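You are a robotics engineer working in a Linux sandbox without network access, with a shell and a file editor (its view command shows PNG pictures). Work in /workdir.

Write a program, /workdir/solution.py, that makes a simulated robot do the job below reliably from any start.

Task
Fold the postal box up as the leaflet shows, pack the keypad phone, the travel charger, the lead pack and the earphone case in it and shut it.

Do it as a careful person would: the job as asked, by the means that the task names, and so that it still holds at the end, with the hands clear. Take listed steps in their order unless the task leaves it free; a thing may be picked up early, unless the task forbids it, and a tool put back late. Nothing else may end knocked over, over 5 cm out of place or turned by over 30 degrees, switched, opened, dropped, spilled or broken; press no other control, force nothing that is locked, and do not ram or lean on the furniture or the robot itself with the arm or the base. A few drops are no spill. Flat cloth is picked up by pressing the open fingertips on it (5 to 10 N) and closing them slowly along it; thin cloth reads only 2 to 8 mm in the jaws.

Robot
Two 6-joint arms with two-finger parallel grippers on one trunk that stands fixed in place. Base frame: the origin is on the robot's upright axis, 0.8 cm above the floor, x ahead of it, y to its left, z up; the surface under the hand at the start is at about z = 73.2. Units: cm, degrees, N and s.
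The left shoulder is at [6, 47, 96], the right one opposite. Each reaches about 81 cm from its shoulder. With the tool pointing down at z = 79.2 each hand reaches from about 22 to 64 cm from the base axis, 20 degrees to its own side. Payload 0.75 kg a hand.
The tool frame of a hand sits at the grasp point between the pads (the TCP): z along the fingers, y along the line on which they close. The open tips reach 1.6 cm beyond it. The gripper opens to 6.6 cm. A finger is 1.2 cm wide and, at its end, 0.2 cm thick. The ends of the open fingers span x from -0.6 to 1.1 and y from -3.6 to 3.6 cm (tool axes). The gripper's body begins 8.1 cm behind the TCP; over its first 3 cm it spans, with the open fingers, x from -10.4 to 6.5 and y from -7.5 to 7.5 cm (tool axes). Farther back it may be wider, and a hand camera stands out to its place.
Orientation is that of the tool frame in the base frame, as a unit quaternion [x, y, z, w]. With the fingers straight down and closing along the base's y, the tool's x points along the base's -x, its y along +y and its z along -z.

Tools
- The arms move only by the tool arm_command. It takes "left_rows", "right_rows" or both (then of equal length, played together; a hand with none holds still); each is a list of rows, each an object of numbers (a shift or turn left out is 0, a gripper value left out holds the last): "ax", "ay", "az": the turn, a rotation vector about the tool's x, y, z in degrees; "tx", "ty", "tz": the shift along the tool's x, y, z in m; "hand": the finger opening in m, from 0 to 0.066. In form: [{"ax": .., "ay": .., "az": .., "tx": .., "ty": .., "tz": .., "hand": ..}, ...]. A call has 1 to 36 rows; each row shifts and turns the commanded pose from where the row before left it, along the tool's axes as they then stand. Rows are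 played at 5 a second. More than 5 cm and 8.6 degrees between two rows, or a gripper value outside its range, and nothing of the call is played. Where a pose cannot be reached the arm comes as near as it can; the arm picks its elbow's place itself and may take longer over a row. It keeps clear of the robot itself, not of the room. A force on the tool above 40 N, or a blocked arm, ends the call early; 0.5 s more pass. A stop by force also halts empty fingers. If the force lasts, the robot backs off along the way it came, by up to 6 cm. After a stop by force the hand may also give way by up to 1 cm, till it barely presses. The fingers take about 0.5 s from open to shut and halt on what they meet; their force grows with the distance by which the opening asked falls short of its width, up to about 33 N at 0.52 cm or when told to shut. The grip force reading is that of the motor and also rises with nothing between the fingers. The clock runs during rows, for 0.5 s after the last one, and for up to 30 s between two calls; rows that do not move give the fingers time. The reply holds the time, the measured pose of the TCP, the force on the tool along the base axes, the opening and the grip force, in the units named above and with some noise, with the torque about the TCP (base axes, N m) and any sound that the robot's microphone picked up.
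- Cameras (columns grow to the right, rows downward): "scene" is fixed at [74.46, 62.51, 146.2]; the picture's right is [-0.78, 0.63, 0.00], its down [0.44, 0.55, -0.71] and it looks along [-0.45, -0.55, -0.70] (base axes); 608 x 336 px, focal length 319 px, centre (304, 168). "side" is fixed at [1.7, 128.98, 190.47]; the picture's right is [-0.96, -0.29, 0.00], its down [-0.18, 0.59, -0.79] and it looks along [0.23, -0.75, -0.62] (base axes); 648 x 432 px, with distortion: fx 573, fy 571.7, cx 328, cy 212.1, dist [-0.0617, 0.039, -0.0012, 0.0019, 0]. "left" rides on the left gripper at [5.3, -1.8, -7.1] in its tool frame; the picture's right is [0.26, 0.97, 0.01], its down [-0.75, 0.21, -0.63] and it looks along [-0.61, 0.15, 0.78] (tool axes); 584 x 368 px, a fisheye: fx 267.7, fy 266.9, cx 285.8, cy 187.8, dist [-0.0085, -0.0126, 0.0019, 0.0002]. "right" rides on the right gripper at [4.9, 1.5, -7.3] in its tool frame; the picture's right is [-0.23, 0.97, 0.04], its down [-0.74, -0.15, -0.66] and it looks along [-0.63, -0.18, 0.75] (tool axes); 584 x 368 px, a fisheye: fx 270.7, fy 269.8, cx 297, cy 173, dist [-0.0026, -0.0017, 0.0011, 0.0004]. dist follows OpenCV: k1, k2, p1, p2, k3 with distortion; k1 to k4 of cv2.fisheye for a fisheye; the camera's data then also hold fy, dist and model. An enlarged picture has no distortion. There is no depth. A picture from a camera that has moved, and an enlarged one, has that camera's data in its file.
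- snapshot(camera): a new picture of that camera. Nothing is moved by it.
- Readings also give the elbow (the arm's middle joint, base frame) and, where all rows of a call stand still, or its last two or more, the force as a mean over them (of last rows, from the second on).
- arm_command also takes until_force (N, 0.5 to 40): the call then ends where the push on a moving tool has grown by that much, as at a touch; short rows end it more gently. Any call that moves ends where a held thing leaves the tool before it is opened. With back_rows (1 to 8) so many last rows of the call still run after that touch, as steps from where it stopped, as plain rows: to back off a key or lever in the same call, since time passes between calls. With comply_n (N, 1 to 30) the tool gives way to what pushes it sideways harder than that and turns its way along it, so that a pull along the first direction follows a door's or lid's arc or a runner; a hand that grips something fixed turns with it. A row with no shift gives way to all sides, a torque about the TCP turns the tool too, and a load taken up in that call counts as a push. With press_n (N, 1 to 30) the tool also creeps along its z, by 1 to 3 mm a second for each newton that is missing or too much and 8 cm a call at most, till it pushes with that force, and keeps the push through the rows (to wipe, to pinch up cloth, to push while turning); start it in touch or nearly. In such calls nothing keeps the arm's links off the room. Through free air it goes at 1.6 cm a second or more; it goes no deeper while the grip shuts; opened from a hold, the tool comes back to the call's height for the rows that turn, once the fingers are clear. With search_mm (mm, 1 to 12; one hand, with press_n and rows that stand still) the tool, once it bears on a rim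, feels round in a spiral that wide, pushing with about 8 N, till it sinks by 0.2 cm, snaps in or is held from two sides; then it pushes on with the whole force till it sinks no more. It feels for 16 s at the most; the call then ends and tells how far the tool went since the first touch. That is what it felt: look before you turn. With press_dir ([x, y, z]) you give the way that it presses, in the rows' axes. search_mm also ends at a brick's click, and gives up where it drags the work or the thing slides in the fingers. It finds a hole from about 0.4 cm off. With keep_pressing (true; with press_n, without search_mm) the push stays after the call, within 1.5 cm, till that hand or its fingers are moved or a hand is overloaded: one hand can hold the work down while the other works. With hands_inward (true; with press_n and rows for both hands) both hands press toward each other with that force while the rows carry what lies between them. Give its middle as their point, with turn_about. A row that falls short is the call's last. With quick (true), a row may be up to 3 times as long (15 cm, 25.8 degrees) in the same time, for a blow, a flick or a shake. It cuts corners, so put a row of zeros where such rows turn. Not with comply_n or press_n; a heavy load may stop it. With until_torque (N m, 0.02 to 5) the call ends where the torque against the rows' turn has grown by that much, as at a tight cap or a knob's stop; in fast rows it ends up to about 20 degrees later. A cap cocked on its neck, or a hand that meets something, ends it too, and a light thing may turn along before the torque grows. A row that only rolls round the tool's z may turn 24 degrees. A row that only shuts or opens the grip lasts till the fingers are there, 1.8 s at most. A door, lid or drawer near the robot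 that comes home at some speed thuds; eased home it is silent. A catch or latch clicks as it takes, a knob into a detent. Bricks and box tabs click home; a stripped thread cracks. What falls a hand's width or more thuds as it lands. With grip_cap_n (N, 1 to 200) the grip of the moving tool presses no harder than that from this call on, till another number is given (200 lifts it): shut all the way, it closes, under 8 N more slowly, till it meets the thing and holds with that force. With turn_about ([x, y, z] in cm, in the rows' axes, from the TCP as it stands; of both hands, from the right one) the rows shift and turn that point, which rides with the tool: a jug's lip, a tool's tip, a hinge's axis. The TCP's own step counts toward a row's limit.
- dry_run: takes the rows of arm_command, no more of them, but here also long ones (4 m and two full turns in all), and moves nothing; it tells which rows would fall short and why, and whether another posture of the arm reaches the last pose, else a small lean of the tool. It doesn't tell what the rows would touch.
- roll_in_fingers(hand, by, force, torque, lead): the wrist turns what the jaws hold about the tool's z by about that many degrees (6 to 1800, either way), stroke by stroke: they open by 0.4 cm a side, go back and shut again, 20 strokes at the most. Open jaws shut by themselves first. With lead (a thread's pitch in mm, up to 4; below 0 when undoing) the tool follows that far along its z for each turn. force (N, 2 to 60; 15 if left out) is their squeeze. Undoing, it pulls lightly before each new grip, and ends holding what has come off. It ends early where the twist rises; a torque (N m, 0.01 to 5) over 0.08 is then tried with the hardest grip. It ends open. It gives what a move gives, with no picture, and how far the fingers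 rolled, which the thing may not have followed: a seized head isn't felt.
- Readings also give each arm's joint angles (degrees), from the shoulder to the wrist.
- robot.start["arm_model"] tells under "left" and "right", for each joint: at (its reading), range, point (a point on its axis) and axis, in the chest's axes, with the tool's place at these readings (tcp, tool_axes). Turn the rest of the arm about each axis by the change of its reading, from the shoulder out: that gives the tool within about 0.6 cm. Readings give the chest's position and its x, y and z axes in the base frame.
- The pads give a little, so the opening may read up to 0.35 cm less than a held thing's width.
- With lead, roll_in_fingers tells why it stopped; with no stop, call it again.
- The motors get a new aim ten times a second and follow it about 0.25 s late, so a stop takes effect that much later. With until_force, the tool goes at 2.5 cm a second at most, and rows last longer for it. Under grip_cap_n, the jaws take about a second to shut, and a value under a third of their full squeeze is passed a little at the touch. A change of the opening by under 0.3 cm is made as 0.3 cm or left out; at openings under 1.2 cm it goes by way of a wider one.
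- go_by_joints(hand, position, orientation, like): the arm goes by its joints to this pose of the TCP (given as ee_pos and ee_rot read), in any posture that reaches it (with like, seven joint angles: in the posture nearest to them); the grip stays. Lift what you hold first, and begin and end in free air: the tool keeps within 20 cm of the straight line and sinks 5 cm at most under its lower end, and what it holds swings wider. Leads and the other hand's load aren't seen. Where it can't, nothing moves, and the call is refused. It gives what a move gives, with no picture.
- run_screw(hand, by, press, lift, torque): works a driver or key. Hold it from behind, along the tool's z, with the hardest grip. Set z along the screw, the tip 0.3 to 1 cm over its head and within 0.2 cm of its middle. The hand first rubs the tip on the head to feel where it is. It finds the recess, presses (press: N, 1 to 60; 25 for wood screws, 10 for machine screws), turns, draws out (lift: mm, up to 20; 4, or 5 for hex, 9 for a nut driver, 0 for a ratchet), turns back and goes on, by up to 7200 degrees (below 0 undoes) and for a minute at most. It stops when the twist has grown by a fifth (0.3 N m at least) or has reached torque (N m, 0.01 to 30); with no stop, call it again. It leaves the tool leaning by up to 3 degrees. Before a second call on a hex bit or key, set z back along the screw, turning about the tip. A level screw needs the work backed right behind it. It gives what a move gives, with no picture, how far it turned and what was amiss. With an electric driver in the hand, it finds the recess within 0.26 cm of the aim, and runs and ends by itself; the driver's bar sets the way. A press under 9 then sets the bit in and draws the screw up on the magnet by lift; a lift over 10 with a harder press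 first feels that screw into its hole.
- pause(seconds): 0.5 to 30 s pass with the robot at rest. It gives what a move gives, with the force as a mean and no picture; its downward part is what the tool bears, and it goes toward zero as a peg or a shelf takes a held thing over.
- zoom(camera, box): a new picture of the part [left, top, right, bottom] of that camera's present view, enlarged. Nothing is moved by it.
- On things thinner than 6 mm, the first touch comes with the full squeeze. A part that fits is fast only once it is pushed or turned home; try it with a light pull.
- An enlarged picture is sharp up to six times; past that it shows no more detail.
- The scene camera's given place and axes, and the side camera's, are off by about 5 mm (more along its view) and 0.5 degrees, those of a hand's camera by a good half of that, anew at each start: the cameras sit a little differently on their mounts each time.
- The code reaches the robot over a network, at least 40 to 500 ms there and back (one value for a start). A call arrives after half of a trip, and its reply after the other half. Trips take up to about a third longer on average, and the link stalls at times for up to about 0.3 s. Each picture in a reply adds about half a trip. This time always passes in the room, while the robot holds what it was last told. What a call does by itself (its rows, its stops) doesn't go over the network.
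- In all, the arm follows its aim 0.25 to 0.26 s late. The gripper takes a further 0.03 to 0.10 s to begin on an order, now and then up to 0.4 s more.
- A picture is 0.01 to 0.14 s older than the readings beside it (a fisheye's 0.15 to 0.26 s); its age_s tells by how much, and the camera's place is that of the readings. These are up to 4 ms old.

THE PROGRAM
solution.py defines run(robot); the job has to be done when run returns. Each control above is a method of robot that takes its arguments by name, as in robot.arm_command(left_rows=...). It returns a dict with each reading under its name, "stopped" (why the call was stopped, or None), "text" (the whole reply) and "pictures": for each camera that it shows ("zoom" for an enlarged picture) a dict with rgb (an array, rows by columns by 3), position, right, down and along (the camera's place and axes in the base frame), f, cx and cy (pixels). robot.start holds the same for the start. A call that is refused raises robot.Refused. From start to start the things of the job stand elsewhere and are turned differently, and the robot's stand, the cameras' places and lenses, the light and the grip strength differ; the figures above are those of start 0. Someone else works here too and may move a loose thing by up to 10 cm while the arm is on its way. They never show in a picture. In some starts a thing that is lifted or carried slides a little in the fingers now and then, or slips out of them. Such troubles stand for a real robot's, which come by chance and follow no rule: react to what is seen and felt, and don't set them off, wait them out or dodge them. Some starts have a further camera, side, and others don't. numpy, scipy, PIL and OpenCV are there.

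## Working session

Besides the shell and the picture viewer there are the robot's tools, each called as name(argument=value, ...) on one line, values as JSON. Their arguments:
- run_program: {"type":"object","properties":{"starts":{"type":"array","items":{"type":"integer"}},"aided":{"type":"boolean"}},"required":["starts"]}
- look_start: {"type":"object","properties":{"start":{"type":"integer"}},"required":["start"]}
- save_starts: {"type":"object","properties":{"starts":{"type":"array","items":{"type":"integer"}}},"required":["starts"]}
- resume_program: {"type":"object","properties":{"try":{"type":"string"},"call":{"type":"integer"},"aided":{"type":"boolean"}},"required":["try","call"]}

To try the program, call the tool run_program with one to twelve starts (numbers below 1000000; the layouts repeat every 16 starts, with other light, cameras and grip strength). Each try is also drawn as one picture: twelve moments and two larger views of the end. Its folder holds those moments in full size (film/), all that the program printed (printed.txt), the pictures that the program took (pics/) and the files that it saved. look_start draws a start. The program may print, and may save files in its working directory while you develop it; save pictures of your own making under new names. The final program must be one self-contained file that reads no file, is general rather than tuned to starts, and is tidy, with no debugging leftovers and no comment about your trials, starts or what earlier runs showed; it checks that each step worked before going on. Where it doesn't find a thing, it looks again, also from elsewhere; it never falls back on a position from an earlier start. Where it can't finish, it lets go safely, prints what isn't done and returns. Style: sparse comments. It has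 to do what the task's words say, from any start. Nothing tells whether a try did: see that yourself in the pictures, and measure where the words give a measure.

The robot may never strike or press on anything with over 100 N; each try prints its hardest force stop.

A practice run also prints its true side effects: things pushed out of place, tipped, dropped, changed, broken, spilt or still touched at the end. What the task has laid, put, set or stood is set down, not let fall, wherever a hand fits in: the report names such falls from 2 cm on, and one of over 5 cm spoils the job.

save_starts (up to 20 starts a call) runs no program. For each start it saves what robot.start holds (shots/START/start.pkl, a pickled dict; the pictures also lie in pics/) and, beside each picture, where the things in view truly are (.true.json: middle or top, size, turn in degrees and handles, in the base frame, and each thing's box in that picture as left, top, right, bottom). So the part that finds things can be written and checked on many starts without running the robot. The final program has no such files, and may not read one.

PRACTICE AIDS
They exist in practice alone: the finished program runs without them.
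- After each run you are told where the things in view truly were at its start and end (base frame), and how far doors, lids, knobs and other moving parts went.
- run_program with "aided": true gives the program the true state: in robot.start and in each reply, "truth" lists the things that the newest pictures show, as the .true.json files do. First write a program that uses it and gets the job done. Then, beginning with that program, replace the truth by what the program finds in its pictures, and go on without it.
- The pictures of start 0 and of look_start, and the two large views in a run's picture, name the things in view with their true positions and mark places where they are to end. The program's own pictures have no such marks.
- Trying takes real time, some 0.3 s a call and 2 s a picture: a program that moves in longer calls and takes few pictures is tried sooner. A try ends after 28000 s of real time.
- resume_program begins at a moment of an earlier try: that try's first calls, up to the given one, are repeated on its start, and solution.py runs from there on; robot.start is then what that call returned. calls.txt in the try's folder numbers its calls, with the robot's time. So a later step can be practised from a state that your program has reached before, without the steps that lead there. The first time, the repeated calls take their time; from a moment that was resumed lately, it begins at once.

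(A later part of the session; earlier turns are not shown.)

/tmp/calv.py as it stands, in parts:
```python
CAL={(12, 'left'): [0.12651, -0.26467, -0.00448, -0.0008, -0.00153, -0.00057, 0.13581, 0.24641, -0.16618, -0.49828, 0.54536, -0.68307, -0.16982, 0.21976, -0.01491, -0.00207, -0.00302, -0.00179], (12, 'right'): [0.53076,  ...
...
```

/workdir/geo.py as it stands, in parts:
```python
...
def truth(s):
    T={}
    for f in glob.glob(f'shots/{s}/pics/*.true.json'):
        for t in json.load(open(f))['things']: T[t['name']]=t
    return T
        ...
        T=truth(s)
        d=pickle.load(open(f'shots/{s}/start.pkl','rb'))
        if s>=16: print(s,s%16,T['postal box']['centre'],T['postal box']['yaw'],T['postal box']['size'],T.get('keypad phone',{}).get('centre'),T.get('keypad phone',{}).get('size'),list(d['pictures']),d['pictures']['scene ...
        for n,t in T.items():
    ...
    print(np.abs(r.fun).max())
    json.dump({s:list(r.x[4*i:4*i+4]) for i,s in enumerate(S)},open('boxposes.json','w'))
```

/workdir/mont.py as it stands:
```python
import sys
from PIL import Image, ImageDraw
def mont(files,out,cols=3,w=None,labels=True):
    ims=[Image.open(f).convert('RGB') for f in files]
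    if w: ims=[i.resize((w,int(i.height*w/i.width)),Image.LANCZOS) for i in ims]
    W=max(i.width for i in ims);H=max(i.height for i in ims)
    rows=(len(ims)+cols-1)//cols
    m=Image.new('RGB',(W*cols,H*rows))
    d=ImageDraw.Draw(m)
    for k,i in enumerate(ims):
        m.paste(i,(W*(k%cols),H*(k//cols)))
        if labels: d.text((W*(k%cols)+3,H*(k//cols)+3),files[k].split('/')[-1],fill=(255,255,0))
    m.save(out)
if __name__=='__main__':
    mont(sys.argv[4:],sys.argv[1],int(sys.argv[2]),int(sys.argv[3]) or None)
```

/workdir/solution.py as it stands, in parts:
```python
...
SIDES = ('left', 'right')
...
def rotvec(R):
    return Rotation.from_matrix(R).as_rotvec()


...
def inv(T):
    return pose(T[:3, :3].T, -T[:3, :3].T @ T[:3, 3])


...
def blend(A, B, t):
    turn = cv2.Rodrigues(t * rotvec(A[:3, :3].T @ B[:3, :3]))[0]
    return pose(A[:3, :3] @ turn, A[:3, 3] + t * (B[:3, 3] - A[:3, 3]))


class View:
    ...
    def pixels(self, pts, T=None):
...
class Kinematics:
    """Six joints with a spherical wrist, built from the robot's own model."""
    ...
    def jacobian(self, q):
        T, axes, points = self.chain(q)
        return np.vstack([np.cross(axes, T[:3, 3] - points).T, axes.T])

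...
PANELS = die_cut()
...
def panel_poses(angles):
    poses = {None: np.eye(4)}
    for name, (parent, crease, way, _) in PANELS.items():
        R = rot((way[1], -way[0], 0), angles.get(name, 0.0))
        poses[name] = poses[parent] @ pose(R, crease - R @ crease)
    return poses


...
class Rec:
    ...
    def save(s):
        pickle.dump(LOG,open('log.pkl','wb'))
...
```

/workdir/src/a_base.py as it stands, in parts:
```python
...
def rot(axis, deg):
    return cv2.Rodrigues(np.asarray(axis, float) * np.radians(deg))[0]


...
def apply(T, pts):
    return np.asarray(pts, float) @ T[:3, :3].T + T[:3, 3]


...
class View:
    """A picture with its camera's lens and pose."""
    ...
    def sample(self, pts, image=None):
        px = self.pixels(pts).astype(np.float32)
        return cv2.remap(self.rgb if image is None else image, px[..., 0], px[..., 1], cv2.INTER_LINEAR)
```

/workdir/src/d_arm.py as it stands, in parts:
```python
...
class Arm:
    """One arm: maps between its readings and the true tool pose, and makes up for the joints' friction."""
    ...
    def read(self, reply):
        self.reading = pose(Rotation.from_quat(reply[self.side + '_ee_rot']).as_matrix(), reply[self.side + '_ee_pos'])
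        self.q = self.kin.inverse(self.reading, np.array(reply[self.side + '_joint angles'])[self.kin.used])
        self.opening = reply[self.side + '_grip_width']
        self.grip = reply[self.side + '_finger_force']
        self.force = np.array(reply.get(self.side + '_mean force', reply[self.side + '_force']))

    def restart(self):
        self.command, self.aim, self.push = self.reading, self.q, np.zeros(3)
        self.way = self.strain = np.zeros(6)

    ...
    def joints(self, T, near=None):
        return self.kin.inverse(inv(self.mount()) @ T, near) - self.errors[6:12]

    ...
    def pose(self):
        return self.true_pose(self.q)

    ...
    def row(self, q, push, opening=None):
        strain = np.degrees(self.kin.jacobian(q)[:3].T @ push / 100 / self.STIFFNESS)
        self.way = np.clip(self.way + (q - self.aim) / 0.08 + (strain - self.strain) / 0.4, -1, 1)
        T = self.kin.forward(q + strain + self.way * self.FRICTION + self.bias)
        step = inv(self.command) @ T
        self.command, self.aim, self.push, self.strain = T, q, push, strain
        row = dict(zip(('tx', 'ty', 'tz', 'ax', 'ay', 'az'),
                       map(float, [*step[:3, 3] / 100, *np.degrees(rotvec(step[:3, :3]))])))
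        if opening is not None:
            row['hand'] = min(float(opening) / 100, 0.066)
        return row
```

```bash
cd /workdir && python3 mont.py /tmp/a.png 4 400 runs/003_start6/pics/00[1-9]_zoom.png runs/003_start6/pics/01*_zoom.png; python3 -c "
import json
d=json.load(open('shots/12/pics/000_scene.true.json'))
for t in d['things']: print(t)
"
```

```text
{'name': 'postal box', 'centre': [42.2, -2.1, 73.6], 'size': [22.3, 17.3, 0.3], 'yaw': -176.0, 'tilt': 0, 'foot_top_z': [73.4, 73.7], 'box': [270, 174, 354, 239]}
{'name': 'keypad phone', 'centre': [43.6, 25.2, 74.2], 'size': [5.2, 12.1, 1.6], 'yaw': 86.0, 'tilt': 0, 'foot_top_z': [73.4, 75.0], 'box': [310, 279, 357, 307]}
{'name': 'postal box inside', 'top': [42.2, -2.2, 73.7], 'size': [19.6, 13.6], 'yaw': -176.0}
{'name': 'travel charger', 'centre': [47.7, -45.6, 74.5], 'size': [3.5, 6.6, 2.2], 'yaw': 55.0, 'tilt': 0, 'foot_top_z': [73.4, 75.6], 'box': [259, 103, 277, 115]}
{'name': 'lead pack', 'centre': [63.3, 21.8, 74.5], 'size': [4.2, 8.9, 2.1], 'yaw': -115.0, 'tilt': 0, 'foot_top_z': [73.4, 75.5], 'box': [239, 287, 276, 312]}
{'name': 'earphone case', 'centre': [59.1, -34.2, 74.4], 'size': [4.9, 5.5, 2.1], 'yaw': -70.0, 'tilt': 0, 'foot_top_z': [73.4, 75.5], 'box': [235, 130, 252, 145]}
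{'name': 'postal box lid', 'centre': [43.5, -23.7, 73.6], 'moves': 'turns', 'axis': [-1.0, -0.06, 0.0], 'pivot': [43.0, -15.6, 73.6], 'now': 0.0, 'shut_open': [90.0, 0.0], 'box': [257, 129, 328, 178]}
{'name': 'postal box right lid wing', 'centre': [31.0, -24.8, 73.6], 'handles': [[29.7, -26.0, 73.6]], 'moves': 'turns', 'axis': [-0.06, 1.0, 0.0], 'pivot': [32.9, -24.4, 73.6], 'now': 0.0, 'shut_open': [90.0, 0.0], 'box': [313, 130, 333, 161]}
{'name': 'postal box back wall', 'centre': [42.9, -13.2, 73.6], 'moves': 'turns', 'axis': [-1.0, -0.06, 0.0], 'pivot': [42.7, -10.7, 73.6], 'now': -0.0, 'shut_open': [90.0, 0.0], 'box': [267, 162, 334, 191]}
{'name': 'postal box lid flap', 'centre': [44.2, -33.9, 73.6], 'handles': [[44.2, -35.2, 73.6]], 'moves': 'turns', 'axis': [-1.0, -0.06, 0.0], 'pivot': [44.0, -31.9, 73.6], 'now': 0.0, 'shut_open': [90.0, 0.0], 'box': [258, 122, 311, 142]}
{'name': 'postal box right back ear', 'centre': [29.3, -13.9, 73.6], 'handles': [[29.9, -16.0, 73.6]], 'moves': 'turns', 'axis': [-1.0, -0.06, 0.0], 'pivot': [29.1, -11.2, 73.6], 'now': 0.0, 'shut_open': [90.0, 0.0], 'box': [329, 159, 347, 174]}
{'name': 'postal box left lid wing', 'centre': [56.1, -23.3, 73.6], 'handles': [[57.6, -24.3, 73.6]], 'moves': 'turns', 'axis': [0.06, -1.0, 0.0], 'pivot': [54.2, -23.1, 73.6], 'now': 0.0, 'shut_open': [90.0, 0.0], 'box': [247, 144, 267, 178]}
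{'name': 'postal box left back ear', 'centre': [56.5, -12.3, 73.6], 'handles': [[55.6, -14.4, 73.6]], 'moves': 'turns', 'axis': [-1.0, -0.06, 0.0], 'pivot': [56.4, -9.5, 73.6], 'now': 0.0, 'shut_open': [90.0, 0.0], 'box': [254, 178, 269, 196]}
{'name': 'postal box right side', 'centre': [28.6, -2.9, 73.6], 'moves': 'turns', 'axis': [-0.06, 1.0, 0.0], 'pivot': [31.1, -2.7, 73.6], 'now': 0.0, 'shut_open': [90.0, 0.0], 'box': [335, 171, 368, 218]}
{'name': 'postal box right front ear', 'centre': [27.9, 8.3, 73.6], 'handles': [[28.2, 10.6, 73.6]], 'moves': 'turns', 'axis': [1.0, 0.06, 0.0], 'pivot': [28.0, 5.4, 73.6], 'now': -0.0, 'shut_open': [90.0, 0.0], 'box': [355, 213, 373, 235]}
{'name': 'postal box wall top', 'centre': [41.3, 11.8, 73.6], 'moves': 'turns', 'axis': [1.0, 0.06, 0.0], 'pivot': [41.4, 11.5, 73.6], 'now': -0.0, 'shut_open': [90.0, 0.0], 'box': [291, 233, 361, 257]}
```

View /tmp/a.png

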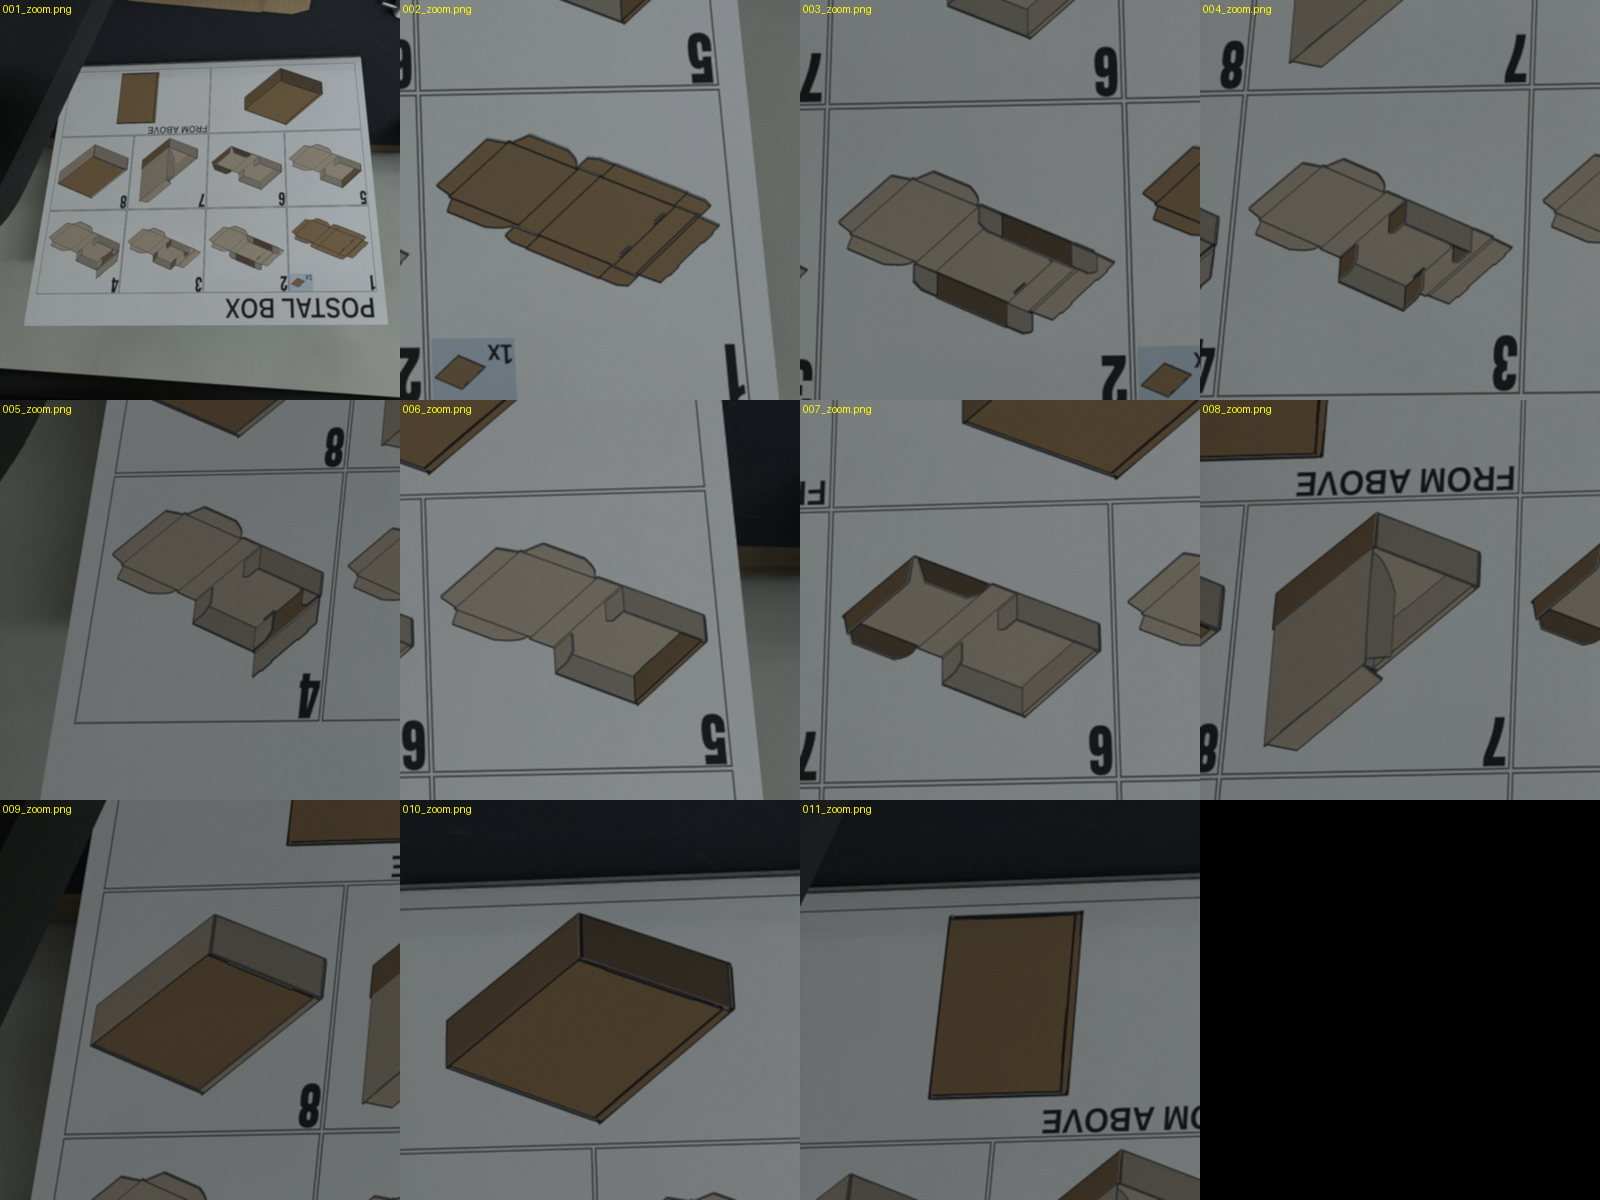

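View /workdir/runs/012_start12/film.png

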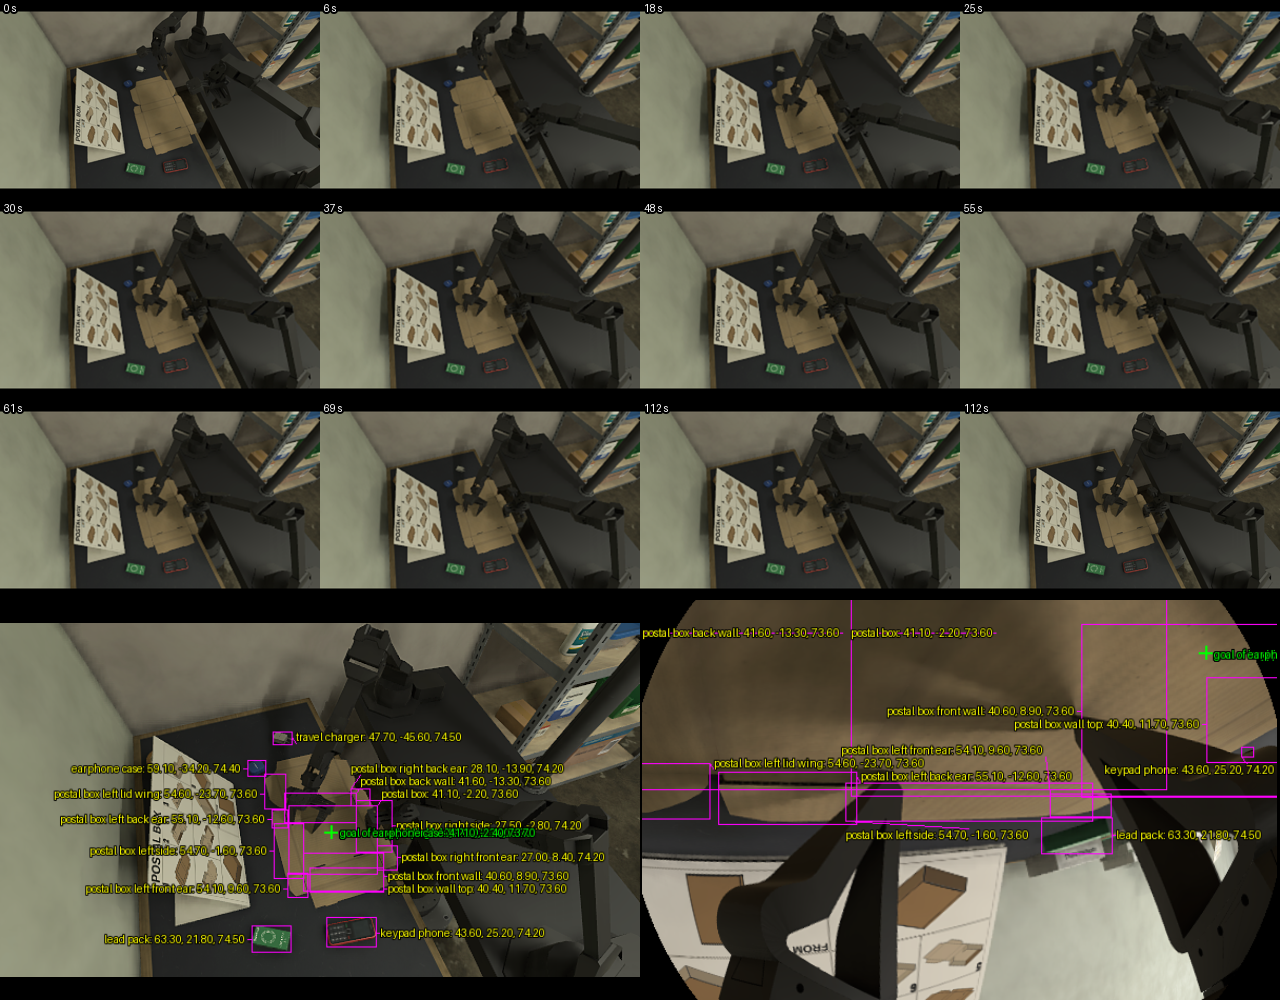

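```bash
cd /workdir && cat > /tmp/ortho.py <<'E'
for f in ('a_base','b_kin','c_box','x_dev'): exec(open(f'src/{f}.py').read())
import json
from geo import truth
BP=json.load(open('boxposes.json'))
ims=[]
k=3.4
xs=np.arange(90,5,-1/k);ys=np.arange(65,-65,-1/k)
G=np.stack(np.meshgrid(xs,ys,indexing='ij'),-1)
px=lambda p:(int((65-p[1])*k),int((90-p[0])*k))
names=set()
for s in range(16):
    d=pickle.load(open(f'shots/{s}/start.pkl','rb'));b=BP[str(s)]
    V=View(d['pictures']['scene'])
    im=V.sample(np.concatenate([G,np.full(G.shape[:2]+(1,),b[2])],-1))
    im=np.clip(im*1.6,0,255).astype(np.uint8)
    cv2.line(im,px((17,65)),px((17,-65)),(255,0,0),1)
    for y in (47,-47): cv2.circle(im,px((6,y)),int(60*k),(0,255,255),1)
    for n,t in truth(s).items():
        if not n.startswith('postal'):
            names.add(n)
            c=apply(pose(rot(Z,t['yaw']),t['centre']),np.array([(1,1,0),(1,-1,0),(-1,-1,0),(-1,1,0)])*t['size']/2)
            cv2.polylines(im,[np.array([px(p) for p in c])],True,(255,0,255),1)
    cv2.putText(im,str(s),(5,20),0,.7,(255,255,0),2)
    ims.append(im)
print(names)
cv2.imwrite('/tmp/a.png',np.vstack([np.hstack(ims[i*4:i*4+4]) for i in range(4)])[...,::-1])
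E
python3 /tmp/ortho.py
```

```text
{'travel charger', 'earphone case', 'keypad phone', 'lead pack'}
```

View /tmp/a.png

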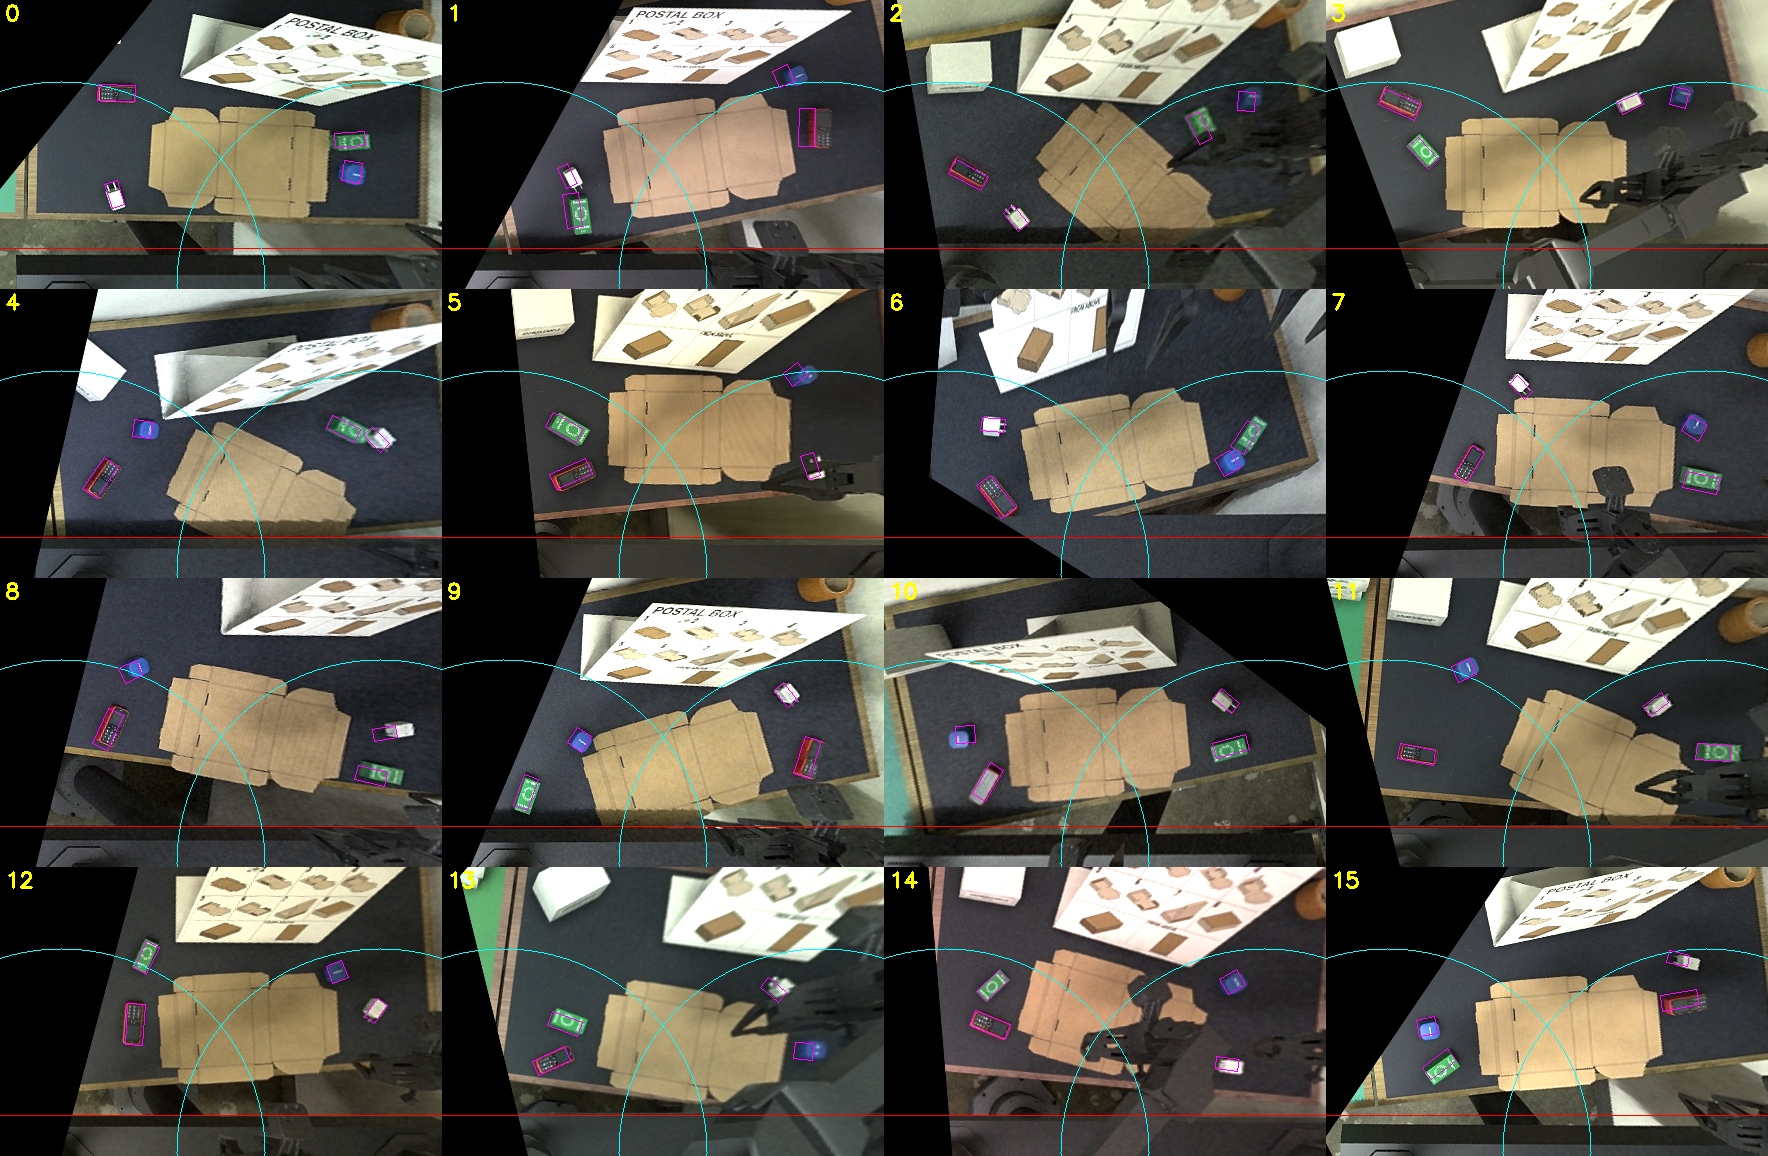

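```bash
cd /workdir && python3 - <<'E'
s=open('src/d_arm.py').read()
s=s.replace("self.reading, self.q, np.zeros(3)","self.reading, self.q, np.zeros(6)").replace("self.kin.jacobian(q)[:3].T @ push","self.kin.jacobian(q).T @ push")
open('src/d_arm.py','w').write(s)
E
cat > src/x_m2.py <<'E'
import copy
DOWN=np.diag([-1.,1,-1])
TIP=np.array([0.28,0,1.65])
def aim(head,tilt,roll=0):
    return rot(Z,head)@rot(Y,-tilt)@DOWN@rot(Z,roll)
def at(R,p,pt=TIP): return pose(R,np.asarray(p)-R@pt)
def wr(F,r=(0,0,0)): return np.r_[F,np.cross(r,F)].astype(float)
class M:
    def __init__(s,robot):
        s.robot=robot; s.A={k:Arm(robot.start,k) for k in SIDES}; s.r=robot.start; s.T={}; s.pics=robot.start['pictures'];s.angles={}
        for a in s.A.values(): a.hand=6.6
        s.tr(s.r)
    def ck(s,name):
        r=s.robot;s.n=r.n;s.robot=None;pickle.dump(({k:v for k,v in s.__dict__.items() if k!='A'},{k:({kk:vv for kk,vv in a.__dict__.items() if kk!='kin'},a.kin.__dict__) for k,a in s.A.items()}),open(name+'.ck','wb'));s.robot=r;print('CK',name,r.n)
    @staticmethod
    def load(robot,f):
        s=M.__new__(M);s.__dict__,A=pickle.load(open('/workdir/runs/'+f+'.ck','rb'));s.robot=robot;robot.n=s.n;s.A={}
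        for k,(d,kd) in A.items():
            a=s.A[k]=Arm.__new__(Arm);a.__dict__=d;a.kin=Kinematics.__new__(Kinematics);a.kin.__dict__=kd
        return s
    def tr(s,r):
        s.T={t['name'].replace('postal box ',''):t for t in r.get('truth',[])}
        for k,t in s.T.items():
            if 'now' in t:
                n=k.replace('lid ','').replace('wall top','rim').replace(' wall','')
                if n.startswith('left '): n=n[5:]+'-'
                if n.startswith('right '): n=n[6:]+'+'
                s.angles[n]=t['now'];t['n']=n
    def ang(s):
        b=s.T.get('postal box',{})
        return ' '.join('%s=%.0f'%(t['n'],t['now']) for k,t in s.T.items() if abs(t.get('now',0))>0.5)+' |%s %s %s'%(b.get('centre'),b.get('yaw'),b.get('tilt'))
    def tb(s):
        P=[];Q=[];PP=panel_poses(s.angles)
        ref={'side+':(11.14,0,0),'side-':(-11.14,0,0),'front':(0,-8.67,0),'back':(0,8.67,0)}
        if abs(s.angles.get('back',0))<3: ref['lid']=(0,13.55,0)
        if abs(s.angles.get('back',0))+abs(s.angles.get('lid',0))<3: ref['flap']=(0,29.86,0)
        for k,t in s.T.items():
            if t.get('n') in ref: P.append(ref[t['n']]);Q.append(t['pivot'])
            if k=='postal box': P.append((0,0,0));Q.append(t['centre'])
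        yaw=s.T['postal box']['yaw']
        r=least_squares(lambda x:np.r_[(apply(pose(rot(Z,x[2]),(x[0],x[1],0)),P)-Q)[:,:2].ravel(),(x[2]-yaw)*.1],[*Q[0][:2],yaw]).x
        s.B=pose(rot(Z,r[2]),(r[0],r[1],s.B[2,3]))
    def P(s,*p): return apply(s.B,p)
    def D(s,*p): return s.B[:3,:3]@np.array(p,float)
    def play(s,a,qs,hand=None,hold=0,push=None,ramp=False,**kw):
        p0=a.push;p1=p0 if push is None else np.r_[push,0,0,0][:6].astype(float)
        n=int(np.abs(np.degrees(a.kin.jacobian(qs[-1]).T@(p1-p0)/100/a.STIFFNESS)).max()/1.5)+1
        qs=list(qs)+[qs[-1]]*max(0,n-len(qs));h0=a.hand
        rows=[a.row(q,p0+(p1-p0)*(i+1)/len(qs),h0+(hand-h0)*(i+1)/len(qs) if ramp else hand) for i,q in enumerate(qs)]+[{'tx':0}]*hold
        if hand is not None: a.hand=hand
        for i in range(0,len(rows),36):
            s.r=s.robot.arm_command(**{a.side+'_rows':rows[i:i+36]},**kw)
            if s.r['stopped'] or 'short' in s.r['text']: print('!!',s.r['stopped'],[l for l in s.r['text'].split('\n') if 'short' in l])
            if 'sound' in s.r['text'] or 'click' in s.r['text']: print([l for l in s.r['text'].split('\n') if 'sound' in l or 'click' in l])
        for b in s.A.values(): b.read(s.r)
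        s.tr(s.r)
    def joint(s,a,T,**kw):
        p=a.aim;b=a.joints(T);print('joint',a.side,b.round())
        n=int(max(np.abs(b-p)[:3].sum()/3,np.abs(b-p).sum()/6))+1
        s.play(a,[p+(b-p)*(i+1)/n for i in range(n)],**kw)
    def go(s,a,*Ts,step=2,astep=5,**kw):
        A=a.goal;qs=[a.aim]
        for T in Ts:
            n=int(max(np.linalg.norm(T[:3,3]-A[:3,3])/step,np.degrees(np.linalg.norm(rotvec(A[:3,:3].T@T[:3,:3])))/astep))+1
            for i in range(n): qs.append(a.joints(blend(A,T,(i+1)/n),qs[-1]))
            A=T
        s.play(a,qs[1:],**kw)
    def up(s,a,h=8,**kw): s.go(a,pose(p=(0,0,h))@a.goal,**kw)
    def trim(s,a,n=2):
        for i in range(n):
            a.bias=a.bias+0.8*(a.aim-a.q); s.play(a,[a.aim])
    def zoom(s,cam,p,r=20):
        V=View(s.pics[cam]);u=V.pixels(p);w=r*V.f[0]/np.linalg.norm(p-V.T[:3,3])
        r=s.robot.zoom(camera=cam,box=[int(max(u[0]-w,0)),int(max(u[1]-w*.6,0)),int(min(u[0]+w,V.w)),int(min(u[1]+w*.6,V.h))]);s.tr(r)
    def crease(s,name,along=0):
        par,c,way,_=PANELS[name]
        return s.B@panel_poses(s.angles)[par]@pose(np.array([np.cross(way,Z),way,Z]).T,c)@pose(p=(along,0,0))
E
cat > /tmp/e4.py <<'E'
def run(robot):
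    robot=Rec(robot); m=M(robot)
    L,R=m.A['left'],m.A['right']
    for a in (L,R): a.errors=np.array(CAL[12,a.side])
    b=BP['12'];m.B=pose(rot(Z,np.degrees(b[3])),b[:3])
    C=m.crease('side-',-5)
    pitch=25
    def H(phi,op,u,z=.14):
        return C@at(rot(X,phi)@aim(0,pitch),(0,u,z),np.array([.78,-op/2,1.65]))
    def st(a,tag):
        T=inv(C)@a.pose
        print(tag,'piv',apply(T,(.78,-a.opening/2,1.65))[1:],'edge',apply(T,(.78,a.opening/2,1.65))[1:],a.opening,a.grip,m.ang())
    try:
        m.zoom('scene',m.P(-12,0,0),9)
        m.joint(L,H(0,6.6,-1.3,7));m.go(L,H(0,6.6,-1.3,1.2));m.trim(L,1);st(L,'')
        m.go(L,H(0,6.6,-1.3,0),step=.3);st(L,'')
        m.play(L,[L.aim],push=(0,0,-8));st(L,'')
        m.ck('a')
        m.go(L,H(0,6.0,-1.1,0),hand=6.0);st(L,'')
        for phi,op,u in ((10,5.7,-.9),(20,5.4,-.7),(30,5.1,-.5),(40,4.8,-.3),(40,4.0,-.3),(40,3.0,-.3),(40,2,-.3)):
            T=H(phi,op,u)
            m.go(L,T,hand=op,ramp=True,astep=3,step=.3,push=wr((0,0,-10),T[:3,:3]@[.78,-op/2,1.65]));st(L,phi)
            if phi==30:m.zoom('scene',m.P(-12,0,0),9)
        m.zoom('scene',m.P(-12,0,0),9)
        m.go(L,H(20,6.6,-3,1),hand=6.6,push=(0,0,0));m.up(L);st(L,'free')
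        m.ck('b')
    finally:
        robot.save()
E
cat > mk.sh <<'E'
cd /workdir; cat src/{a_base,b_kin,c_box,d_arm,x_dev,x_m2}.py /tmp/calv.py $@ > solution.py
E
bash mk.sh /tmp/e4.py
```

```text
(no output)
```

run_program(starts=[12], aided=true)

```text
start 12: the program ran to its end; ended at 30 s after 19 calls; force stops 0; side effects: none; picture: runs/013_start12/film.png
truly, at the start (base frame, cm): postal box middle [42.2, -2.1, 73.6], turned -176.0 degrees; keypad phone middle [43.6, 25.2, 74.2], turned 86.0 degrees; postal box inside top [42.2, -2.2, 73.7], turned -176.0 degrees; travel charger middle [47.7, -45.6, 74.5], turned 55.0 degrees; lead pack middle [63.3, 21.8, 74.5], turned -115.0 degrees; earphone case middle [59.1, -34.2, 74.4], turned -70.0 degrees; postal box lid middle [43.5, -23.7, 73.6], turned to 0.0 degrees (shut 90.0, open 0.0); postal box right lid wing middle [31.0, -24.8, 73.6], turned to 0.0 degrees (shut 90.0, open 0.0); postal box back wall middle [42.9, -13.2, 73.6], turned to -0.0 degrees (shut 90.0, open 0.0); postal box lid flap middle [44.2, -33.9, 73.6], turned to 0.0 degrees (shut 90.0, open 0.0); postal box right back ear middle [29.3, -13.9, 73.6], turned to 0.0 degrees (shut 90.0, open 0.0); postal box left lid wing middle [56.1, -23.3, 73.6], turned to 0.0 degrees (shut 90.0, open 0.0); postal box left back ear middle [56.5, -12.3, 73.6], turned to 0.0 degrees (shut 90.0, open 0.0); postal box right side middle [28.6, -2.9, 73.6], turned to 0.0 degrees (shut 90.0, open 0.0); postal box right front ear middle [27.9, 8.3, 73.6], turned to -0.0 degrees (shut 90.0, open 0.0); postal box wall top middle [41.3, 11.8, 73.6], turned to -0.0 degrees (shut 90.0, open 0.0)
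truly, at the end (base frame, cm): postal box middle [41.8, -1.9, 73.6], turned -176.0 degrees; keypad phone middle [43.6, 25.2, 74.2], turned 86.0 degrees; postal box inside top [41.8, -2.1, 73.7], turned -176.0 degrees; travel charger middle [47.7, -45.6, 74.5], turned 55.0 degrees; lead pack middle [63.3, 21.8, 74.5], turned -115.0 degrees; earphone case middle [59.1, -34.2, 74.4], turned -70.0 degrees; postal box left side middle [55.4, -0.9, 73.6], turned to 0.0 degrees (shut 90.0, open 0.0); postal box left front ear middle [54.5, 10.3, 73.6], turned to 0.0 degrees (shut 90.0, open 0.0); postal box front wall middle [41.0, 9.2, 73.6], turned to 0.0 degrees (shut 90.0, open 0.0); postal box wall top middle [40.8, 12.0, 73.6], turned to -0.0 degrees (shut 90.0, open 0.0); postal box inner wall middle [40.6, 14.7, 73.6], turned to -0.0 degrees (shut 90.0, open 0.0); postal box left back ear middle [56.2, -11.9, 73.6], turned to 0.0 degrees (shut 90.0, open 0.0); postal box back wall middle [42.6, -13.0, 73.6], turned to -0.0 degrees (shut 90.0, open 0.0); postal box lid middle [43.4, -23.6, 73.6], turned to 0.0 degrees (shut 90.0, open 0.0); postal box right lid wing middle [30.9, -24.8, 73.6], turned to 0.0 degrees (shut 90.0, open 0.0); leaflet middle [77.2, -8.5, 86.7], turned -90.0 degrees
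truly, parts that move: postal box lid turns from 90 (shut) to 0 (open) degrees: 0 at the start, 0 to 0 on the way, 0 at the end; postal box right lid wing turns from 90 (shut) to 0 (open) degrees: 0 at the start, 0 to 0 on the way, 0 at the end; postal box back wall turns from 90 (shut) to 0 (open) degrees: -0 at the start, -0 to -0 on the way, -0 at the end; postal box lid flap turns from 90 (shut) to 0 (open) degrees: 0 at the start, 0 to 0 on the way, 0 at the end; postal box right back ear turns from 90 (shut) to 0 (open) degrees: 0 at the start, 0 to 0 on the way, 0 at the end; postal box left lid wing turns from 90 (shut) to 0 (open) degrees: 0 at the start, 0 to 0 on the way, 0 at the end; postal box left back ear turns from 90 (shut) to 0 (open) degrees: 0 at the start, 0 to 0 on the way, 0 at the end; postal box right side turns from 90 (shut) to 0 (open) degrees: 0 at the start, 0 to 0 on the way, 0 at the end
joint left [ 35.  64.  32.  21.  68. -55.]
 piv [-1.39464087  0.5901912 ] edge [5.21527135 0.55774041] 6.61 0.1  |[42.2, -2.1, 73.6] -176.0 0
 piv [-1.37721998  0.10276934] edge [5.23251628 0.04392946] 6.61 0.0  |[42.2, -2.1, 73.6] -177.0 0
 piv [-1.28484039  0.06179273] edge [5.29431412 0.16692076] 6.58 0.0  |[42.2, -2.1, 73.6] -177.0 0
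CK a 7
 piv [-1.22638533  0.06751275] edge [4.74138858 0.15116562] 5.97 0.0  |[42.3, -1.9, 73.6] -177.0 0
10 piv [-1.17483185  0.11113865] edge [4.39264116 1.21237919] 5.68 0.1  |[42.3, -1.9, 73.6] -177.0 0
20 piv [-1.13422147  0.15439854] edge [3.85434028 1.96619325] 5.31 0.0  |[42.3, -1.9, 73.6] -177.0 0
30 piv [-1.09445827  0.17908603] edge [3.24715048 2.57632174] 4.96 0.0  |[42.4, -1.9, 73.6] -177.0 0
40 piv [-0.79352132  0.21545546] edge [2.80179423 3.1006902 ] 4.61 0.0  |[42.6, -2.0, 73.6] -177.0 0
40 piv [-0.67706717  0.23001072] edge [2.37547054 2.68904588] 3.92 0.1  |[42.7, -2.0, 73.6] -177.0 0
40 piv [-0.51202318  0.227929  ] edge [1.70004235 2.00890214] 2.84 0.0  |[42.7, -1.9, 73.6] -177.0 0
40 piv [-0.31919889  0.20719959] edge [1.10786245 1.35233273] 1.83 0.1  |[42.8, -1.9, 73.6] -177.0 0
free piv [-3.25634136  8.36699779] edge [ 2.91755038 10.55445848] 6.55 0.1  |[41.8, -1.9, 73.6] -176.0 0
CK b 19
```

```bash
cd /workdir && python3 - <<'E'
s=open('/tmp/e4.py').read()
s=s.replace("H(0,6.6","H(-4,6.6").replace("H(0,6.0,-1.1,0),hand=6.0);st(L,'')","H(-4,5.9,-1.0,0.1),hand=5.9);st(L,'')").replace("((10,5.7,-.9),(20,5.4,-.7),(30,5.1,-.5),(40,4.8,-.3)","((2,5.9,-1.0),(10,5.55,-.8),(20,5.2,-.6),(30,4.85,-.4),(40,4.5,-.3)")
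open('/tmp/e4.py','w').write(s)
E
bash mk.sh /tmp/e4.py
```

```text
(no output)
```

run_program(starts=[12], aided=true)

```text
start 12: the program ran to its end; ended at 31 s after 20 calls; force stops 0; side effects: none; picture: runs/014_start12/film.png
truly, at the start (base frame, cm): postal box middle [42.2, -2.1, 73.6], turned -176.0 degrees; keypad phone middle [43.6, 25.2, 74.2], turned 86.0 degrees; postal box inside top [42.2, -2.2, 73.7], turned -176.0 degrees; travel charger middle [47.7, -45.6, 74.5], turned 55.0 degrees; lead pack middle [63.3, 21.8, 74.5], turned -115.0 degrees; earphone case middle [59.1, -34.2, 74.4], turned -70.0 degrees; postal box lid middle [43.5, -23.7, 73.6], turned to 0.0 degrees (shut 90.0, open 0.0); postal box right lid wing middle [31.0, -24.8, 73.6], turned to 0.0 degrees (shut 90.0, open 0.0); postal box back wall middle [42.9, -13.2, 73.6], turned to -0.0 degrees (shut 90.0, open 0.0); postal box lid flap middle [44.2, -33.9, 73.6], turned to 0.0 degrees (shut 90.0, open 0.0); postal box right back ear middle [29.3, -13.9, 73.6], turned to 0.0 degrees (shut 90.0, open 0.0); postal box left lid wing middle [56.1, -23.3, 73.6], turned to 0.0 degrees (shut 90.0, open 0.0); postal box left back ear middle [56.5, -12.3, 73.6], turned to 0.0 degrees (shut 90.0, open 0.0); postal box right side middle [28.6, -2.9, 73.6], turned to 0.0 degrees (shut 90.0, open 0.0); postal box right front ear middle [27.9, 8.3, 73.6], turned to -0.0 degrees (shut 90.0, open 0.0); postal box wall top middle [41.3, 11.8, 73.6], turned to -0.0 degrees (shut 90.0, open 0.0)
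truly, at the end (base frame, cm): postal box middle [43.4, -3.0, 73.6], turned -179.0 degrees; keypad phone middle [43.6, 25.2, 74.2], turned 86.0 degrees; postal box inside top [43.4, -3.1, 73.7], turned -179.0 degrees; travel charger middle [47.7, -45.6, 74.5], turned 55.0 degrees; lead pack middle [63.3, 21.8, 74.5], turned -115.0 degrees; earphone case middle [59.1, -34.2, 74.4], turned -70.0 degrees; postal box left side middle [57.0, -2.6, 73.6], turned to 0.0 degrees (shut 90.0, open 0.0); postal box left front ear middle [56.7, 8.6, 73.6], turned to 0.1 degrees (shut 90.0, open 0.0); postal box front wall middle [43.1, 8.2, 73.6], turned to 0.0 degrees (shut 90.0, open 0.0); postal box wall top middle [43.0, 10.9, 73.6], turned to 0.0 degrees (shut 90.0, open 0.0); postal box inner wall middle [43.0, 13.7, 73.6], turned to -0.0 degrees (shut 90.0, open 0.0); postal box left back ear middle [57.2, -13.7, 73.6], turned to 0.0 degrees (shut 90.0, open 0.0); postal box back wall middle [43.6, -14.1, 73.6], turned to -0.0 degrees (shut 90.0, open 0.0); postal box lid middle [43.9, -24.7, 73.6], turned to 0.0 degrees (shut 90.0, open 0.0); leaflet middle [77.2, -8.5, 86.7], turned -90.0 degrees; postal box right lid wing middle [31.3, -25.3, 73.6], turned to 0.0 degrees (shut 90.0, open 0.0)
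truly, parts that move: postal box lid turns from 90 (shut) to 0 (open) degrees: 0 at the start, 0 to 0 on the way, 0 at the end; postal box right lid wing turns from 90 (shut) to 0 (open) degrees: 0 at the start, 0 to 0 on the way, 0 at the end; postal box back wall turns from 90 (shut) to 0 (open) degrees: -0 at the start, -0 to -0 on the way, -0 at the end; postal box lid flap turns from 90 (shut) to 0 (open) degrees: 0 at the start, 0 to 0 on the way, 0 at the end; postal box right back ear turns from 90 (shut) to 0 (open) degrees: 0 at the start, 0 to 0 on the way, 0 at the end; postal box left lid wing turns from 90 (shut) to 0 (open) degrees: 0 at the start, 0 to 0 on the way, 0 at the end; postal box left back ear turns from 90 (shut) to 0 (open) degrees: 0 at the start, 0 to 0 on the way, 0 at the end; postal box right side turns from 90 (shut) to 0 (open) degrees: 0 at the start, 0 to 0 on the way, 0 at the end
joint left [ 35.  75.  11.  22.  81. -51.]
!! None ['left hand out of reach, approached as far as the arm can: row 14 (row 14: joint 2 at its end (1 is at the shoulder); short by 0.9 cm and 2.0 degrees)']
!! None ['left hand out of reach, approached as far as the arm can: row 3 (row 3: joint 2 at its end (1 is at the shoulder); short by 0.8 cm and 0.0 degrees)']
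 piv [-2.0002414  1.2234986] edge [4.59184827 0.73807459] 6.61 0.1  |[42.2, -2.1, 73.6] -176.0 0
 piv [-1.92547341  0.52371237] edge [4.60868831 0.07532205] 6.55 0.0  |[42.3, -2.1, 73.6] -177.0 0
!! None ['left hand out of reach, approached as far as the arm can: row 3 (row 3: joint 2 at its end (1 is at the shoulder); short by 0.9 cm and 2.0 degrees)']
 piv [-1.98253579  0.37923344] edge [4.6206739  0.07986744] 6.61 0.0  |[42.3, -2.1, 73.6] -177.0 0
CK a 7
 piv [-1.66463742  0.36128158] edge [4.18803976 0.06842641] 5.86 0.1  |[42.1, -1.9, 73.6] -176.0 0
2 piv [-0.89370219  0.07337209] edge [5.01569691 0.39671252] 5.92 1.3  |[42.6, -2.0, 73.6] -177.0 0
10 piv [-0.25144962  0.10865378] edge [5.30970744 1.10044708] 5.65 0.6  |[43.0, -2.3, 73.6] -178.0 0
20 piv [0.08918169 0.13419301] edge [5.14159346 1.86297122] 5.34 0.0  |[43.3, -2.6, 73.6] -178.0 0
30 piv [0.42107102 0.17587416] edge [4.84343154 2.54688448] 5.02 0.0  |[43.6, -2.9, 73.6] -179.0 0
40 piv [1.69402596 0.32193402] edge [4.98901316 3.1837822 ] 4.38 0.1  |[44.1, -2.9, 73.6] -180.0 0
40 piv [1.71862877 0.3397856 ] edge [4.71224862 2.97407573] 4.0 0.1  |[44.1, -2.9, 73.6] -180.0 0
40 piv [1.80542776 0.46472604] edge [4.05773569 2.45769078] 3.02 0.1  |[44.1, -2.9, 73.6] -180.0 0
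40 piv [1.73319474 0.40745763] edge [3.22635497 1.72609686] 2.0 0.1  |[44.1, -2.9, 73.6] -180.0 0
free piv [-1.88130288  9.99809471] edge [ 4.32894106 12.16585057] 6.58 0.2  |[43.4, -3.0, 73.6] -179.0 0
CK b 20
```

```bash
cd /workdir && sed -i "s/pitch=25/pitch=38/; s/'side-',-5/'side-',-6.5/" /tmp/e4.py && bash mk.sh /tmp/e4.py
```

```text
(no output)
```

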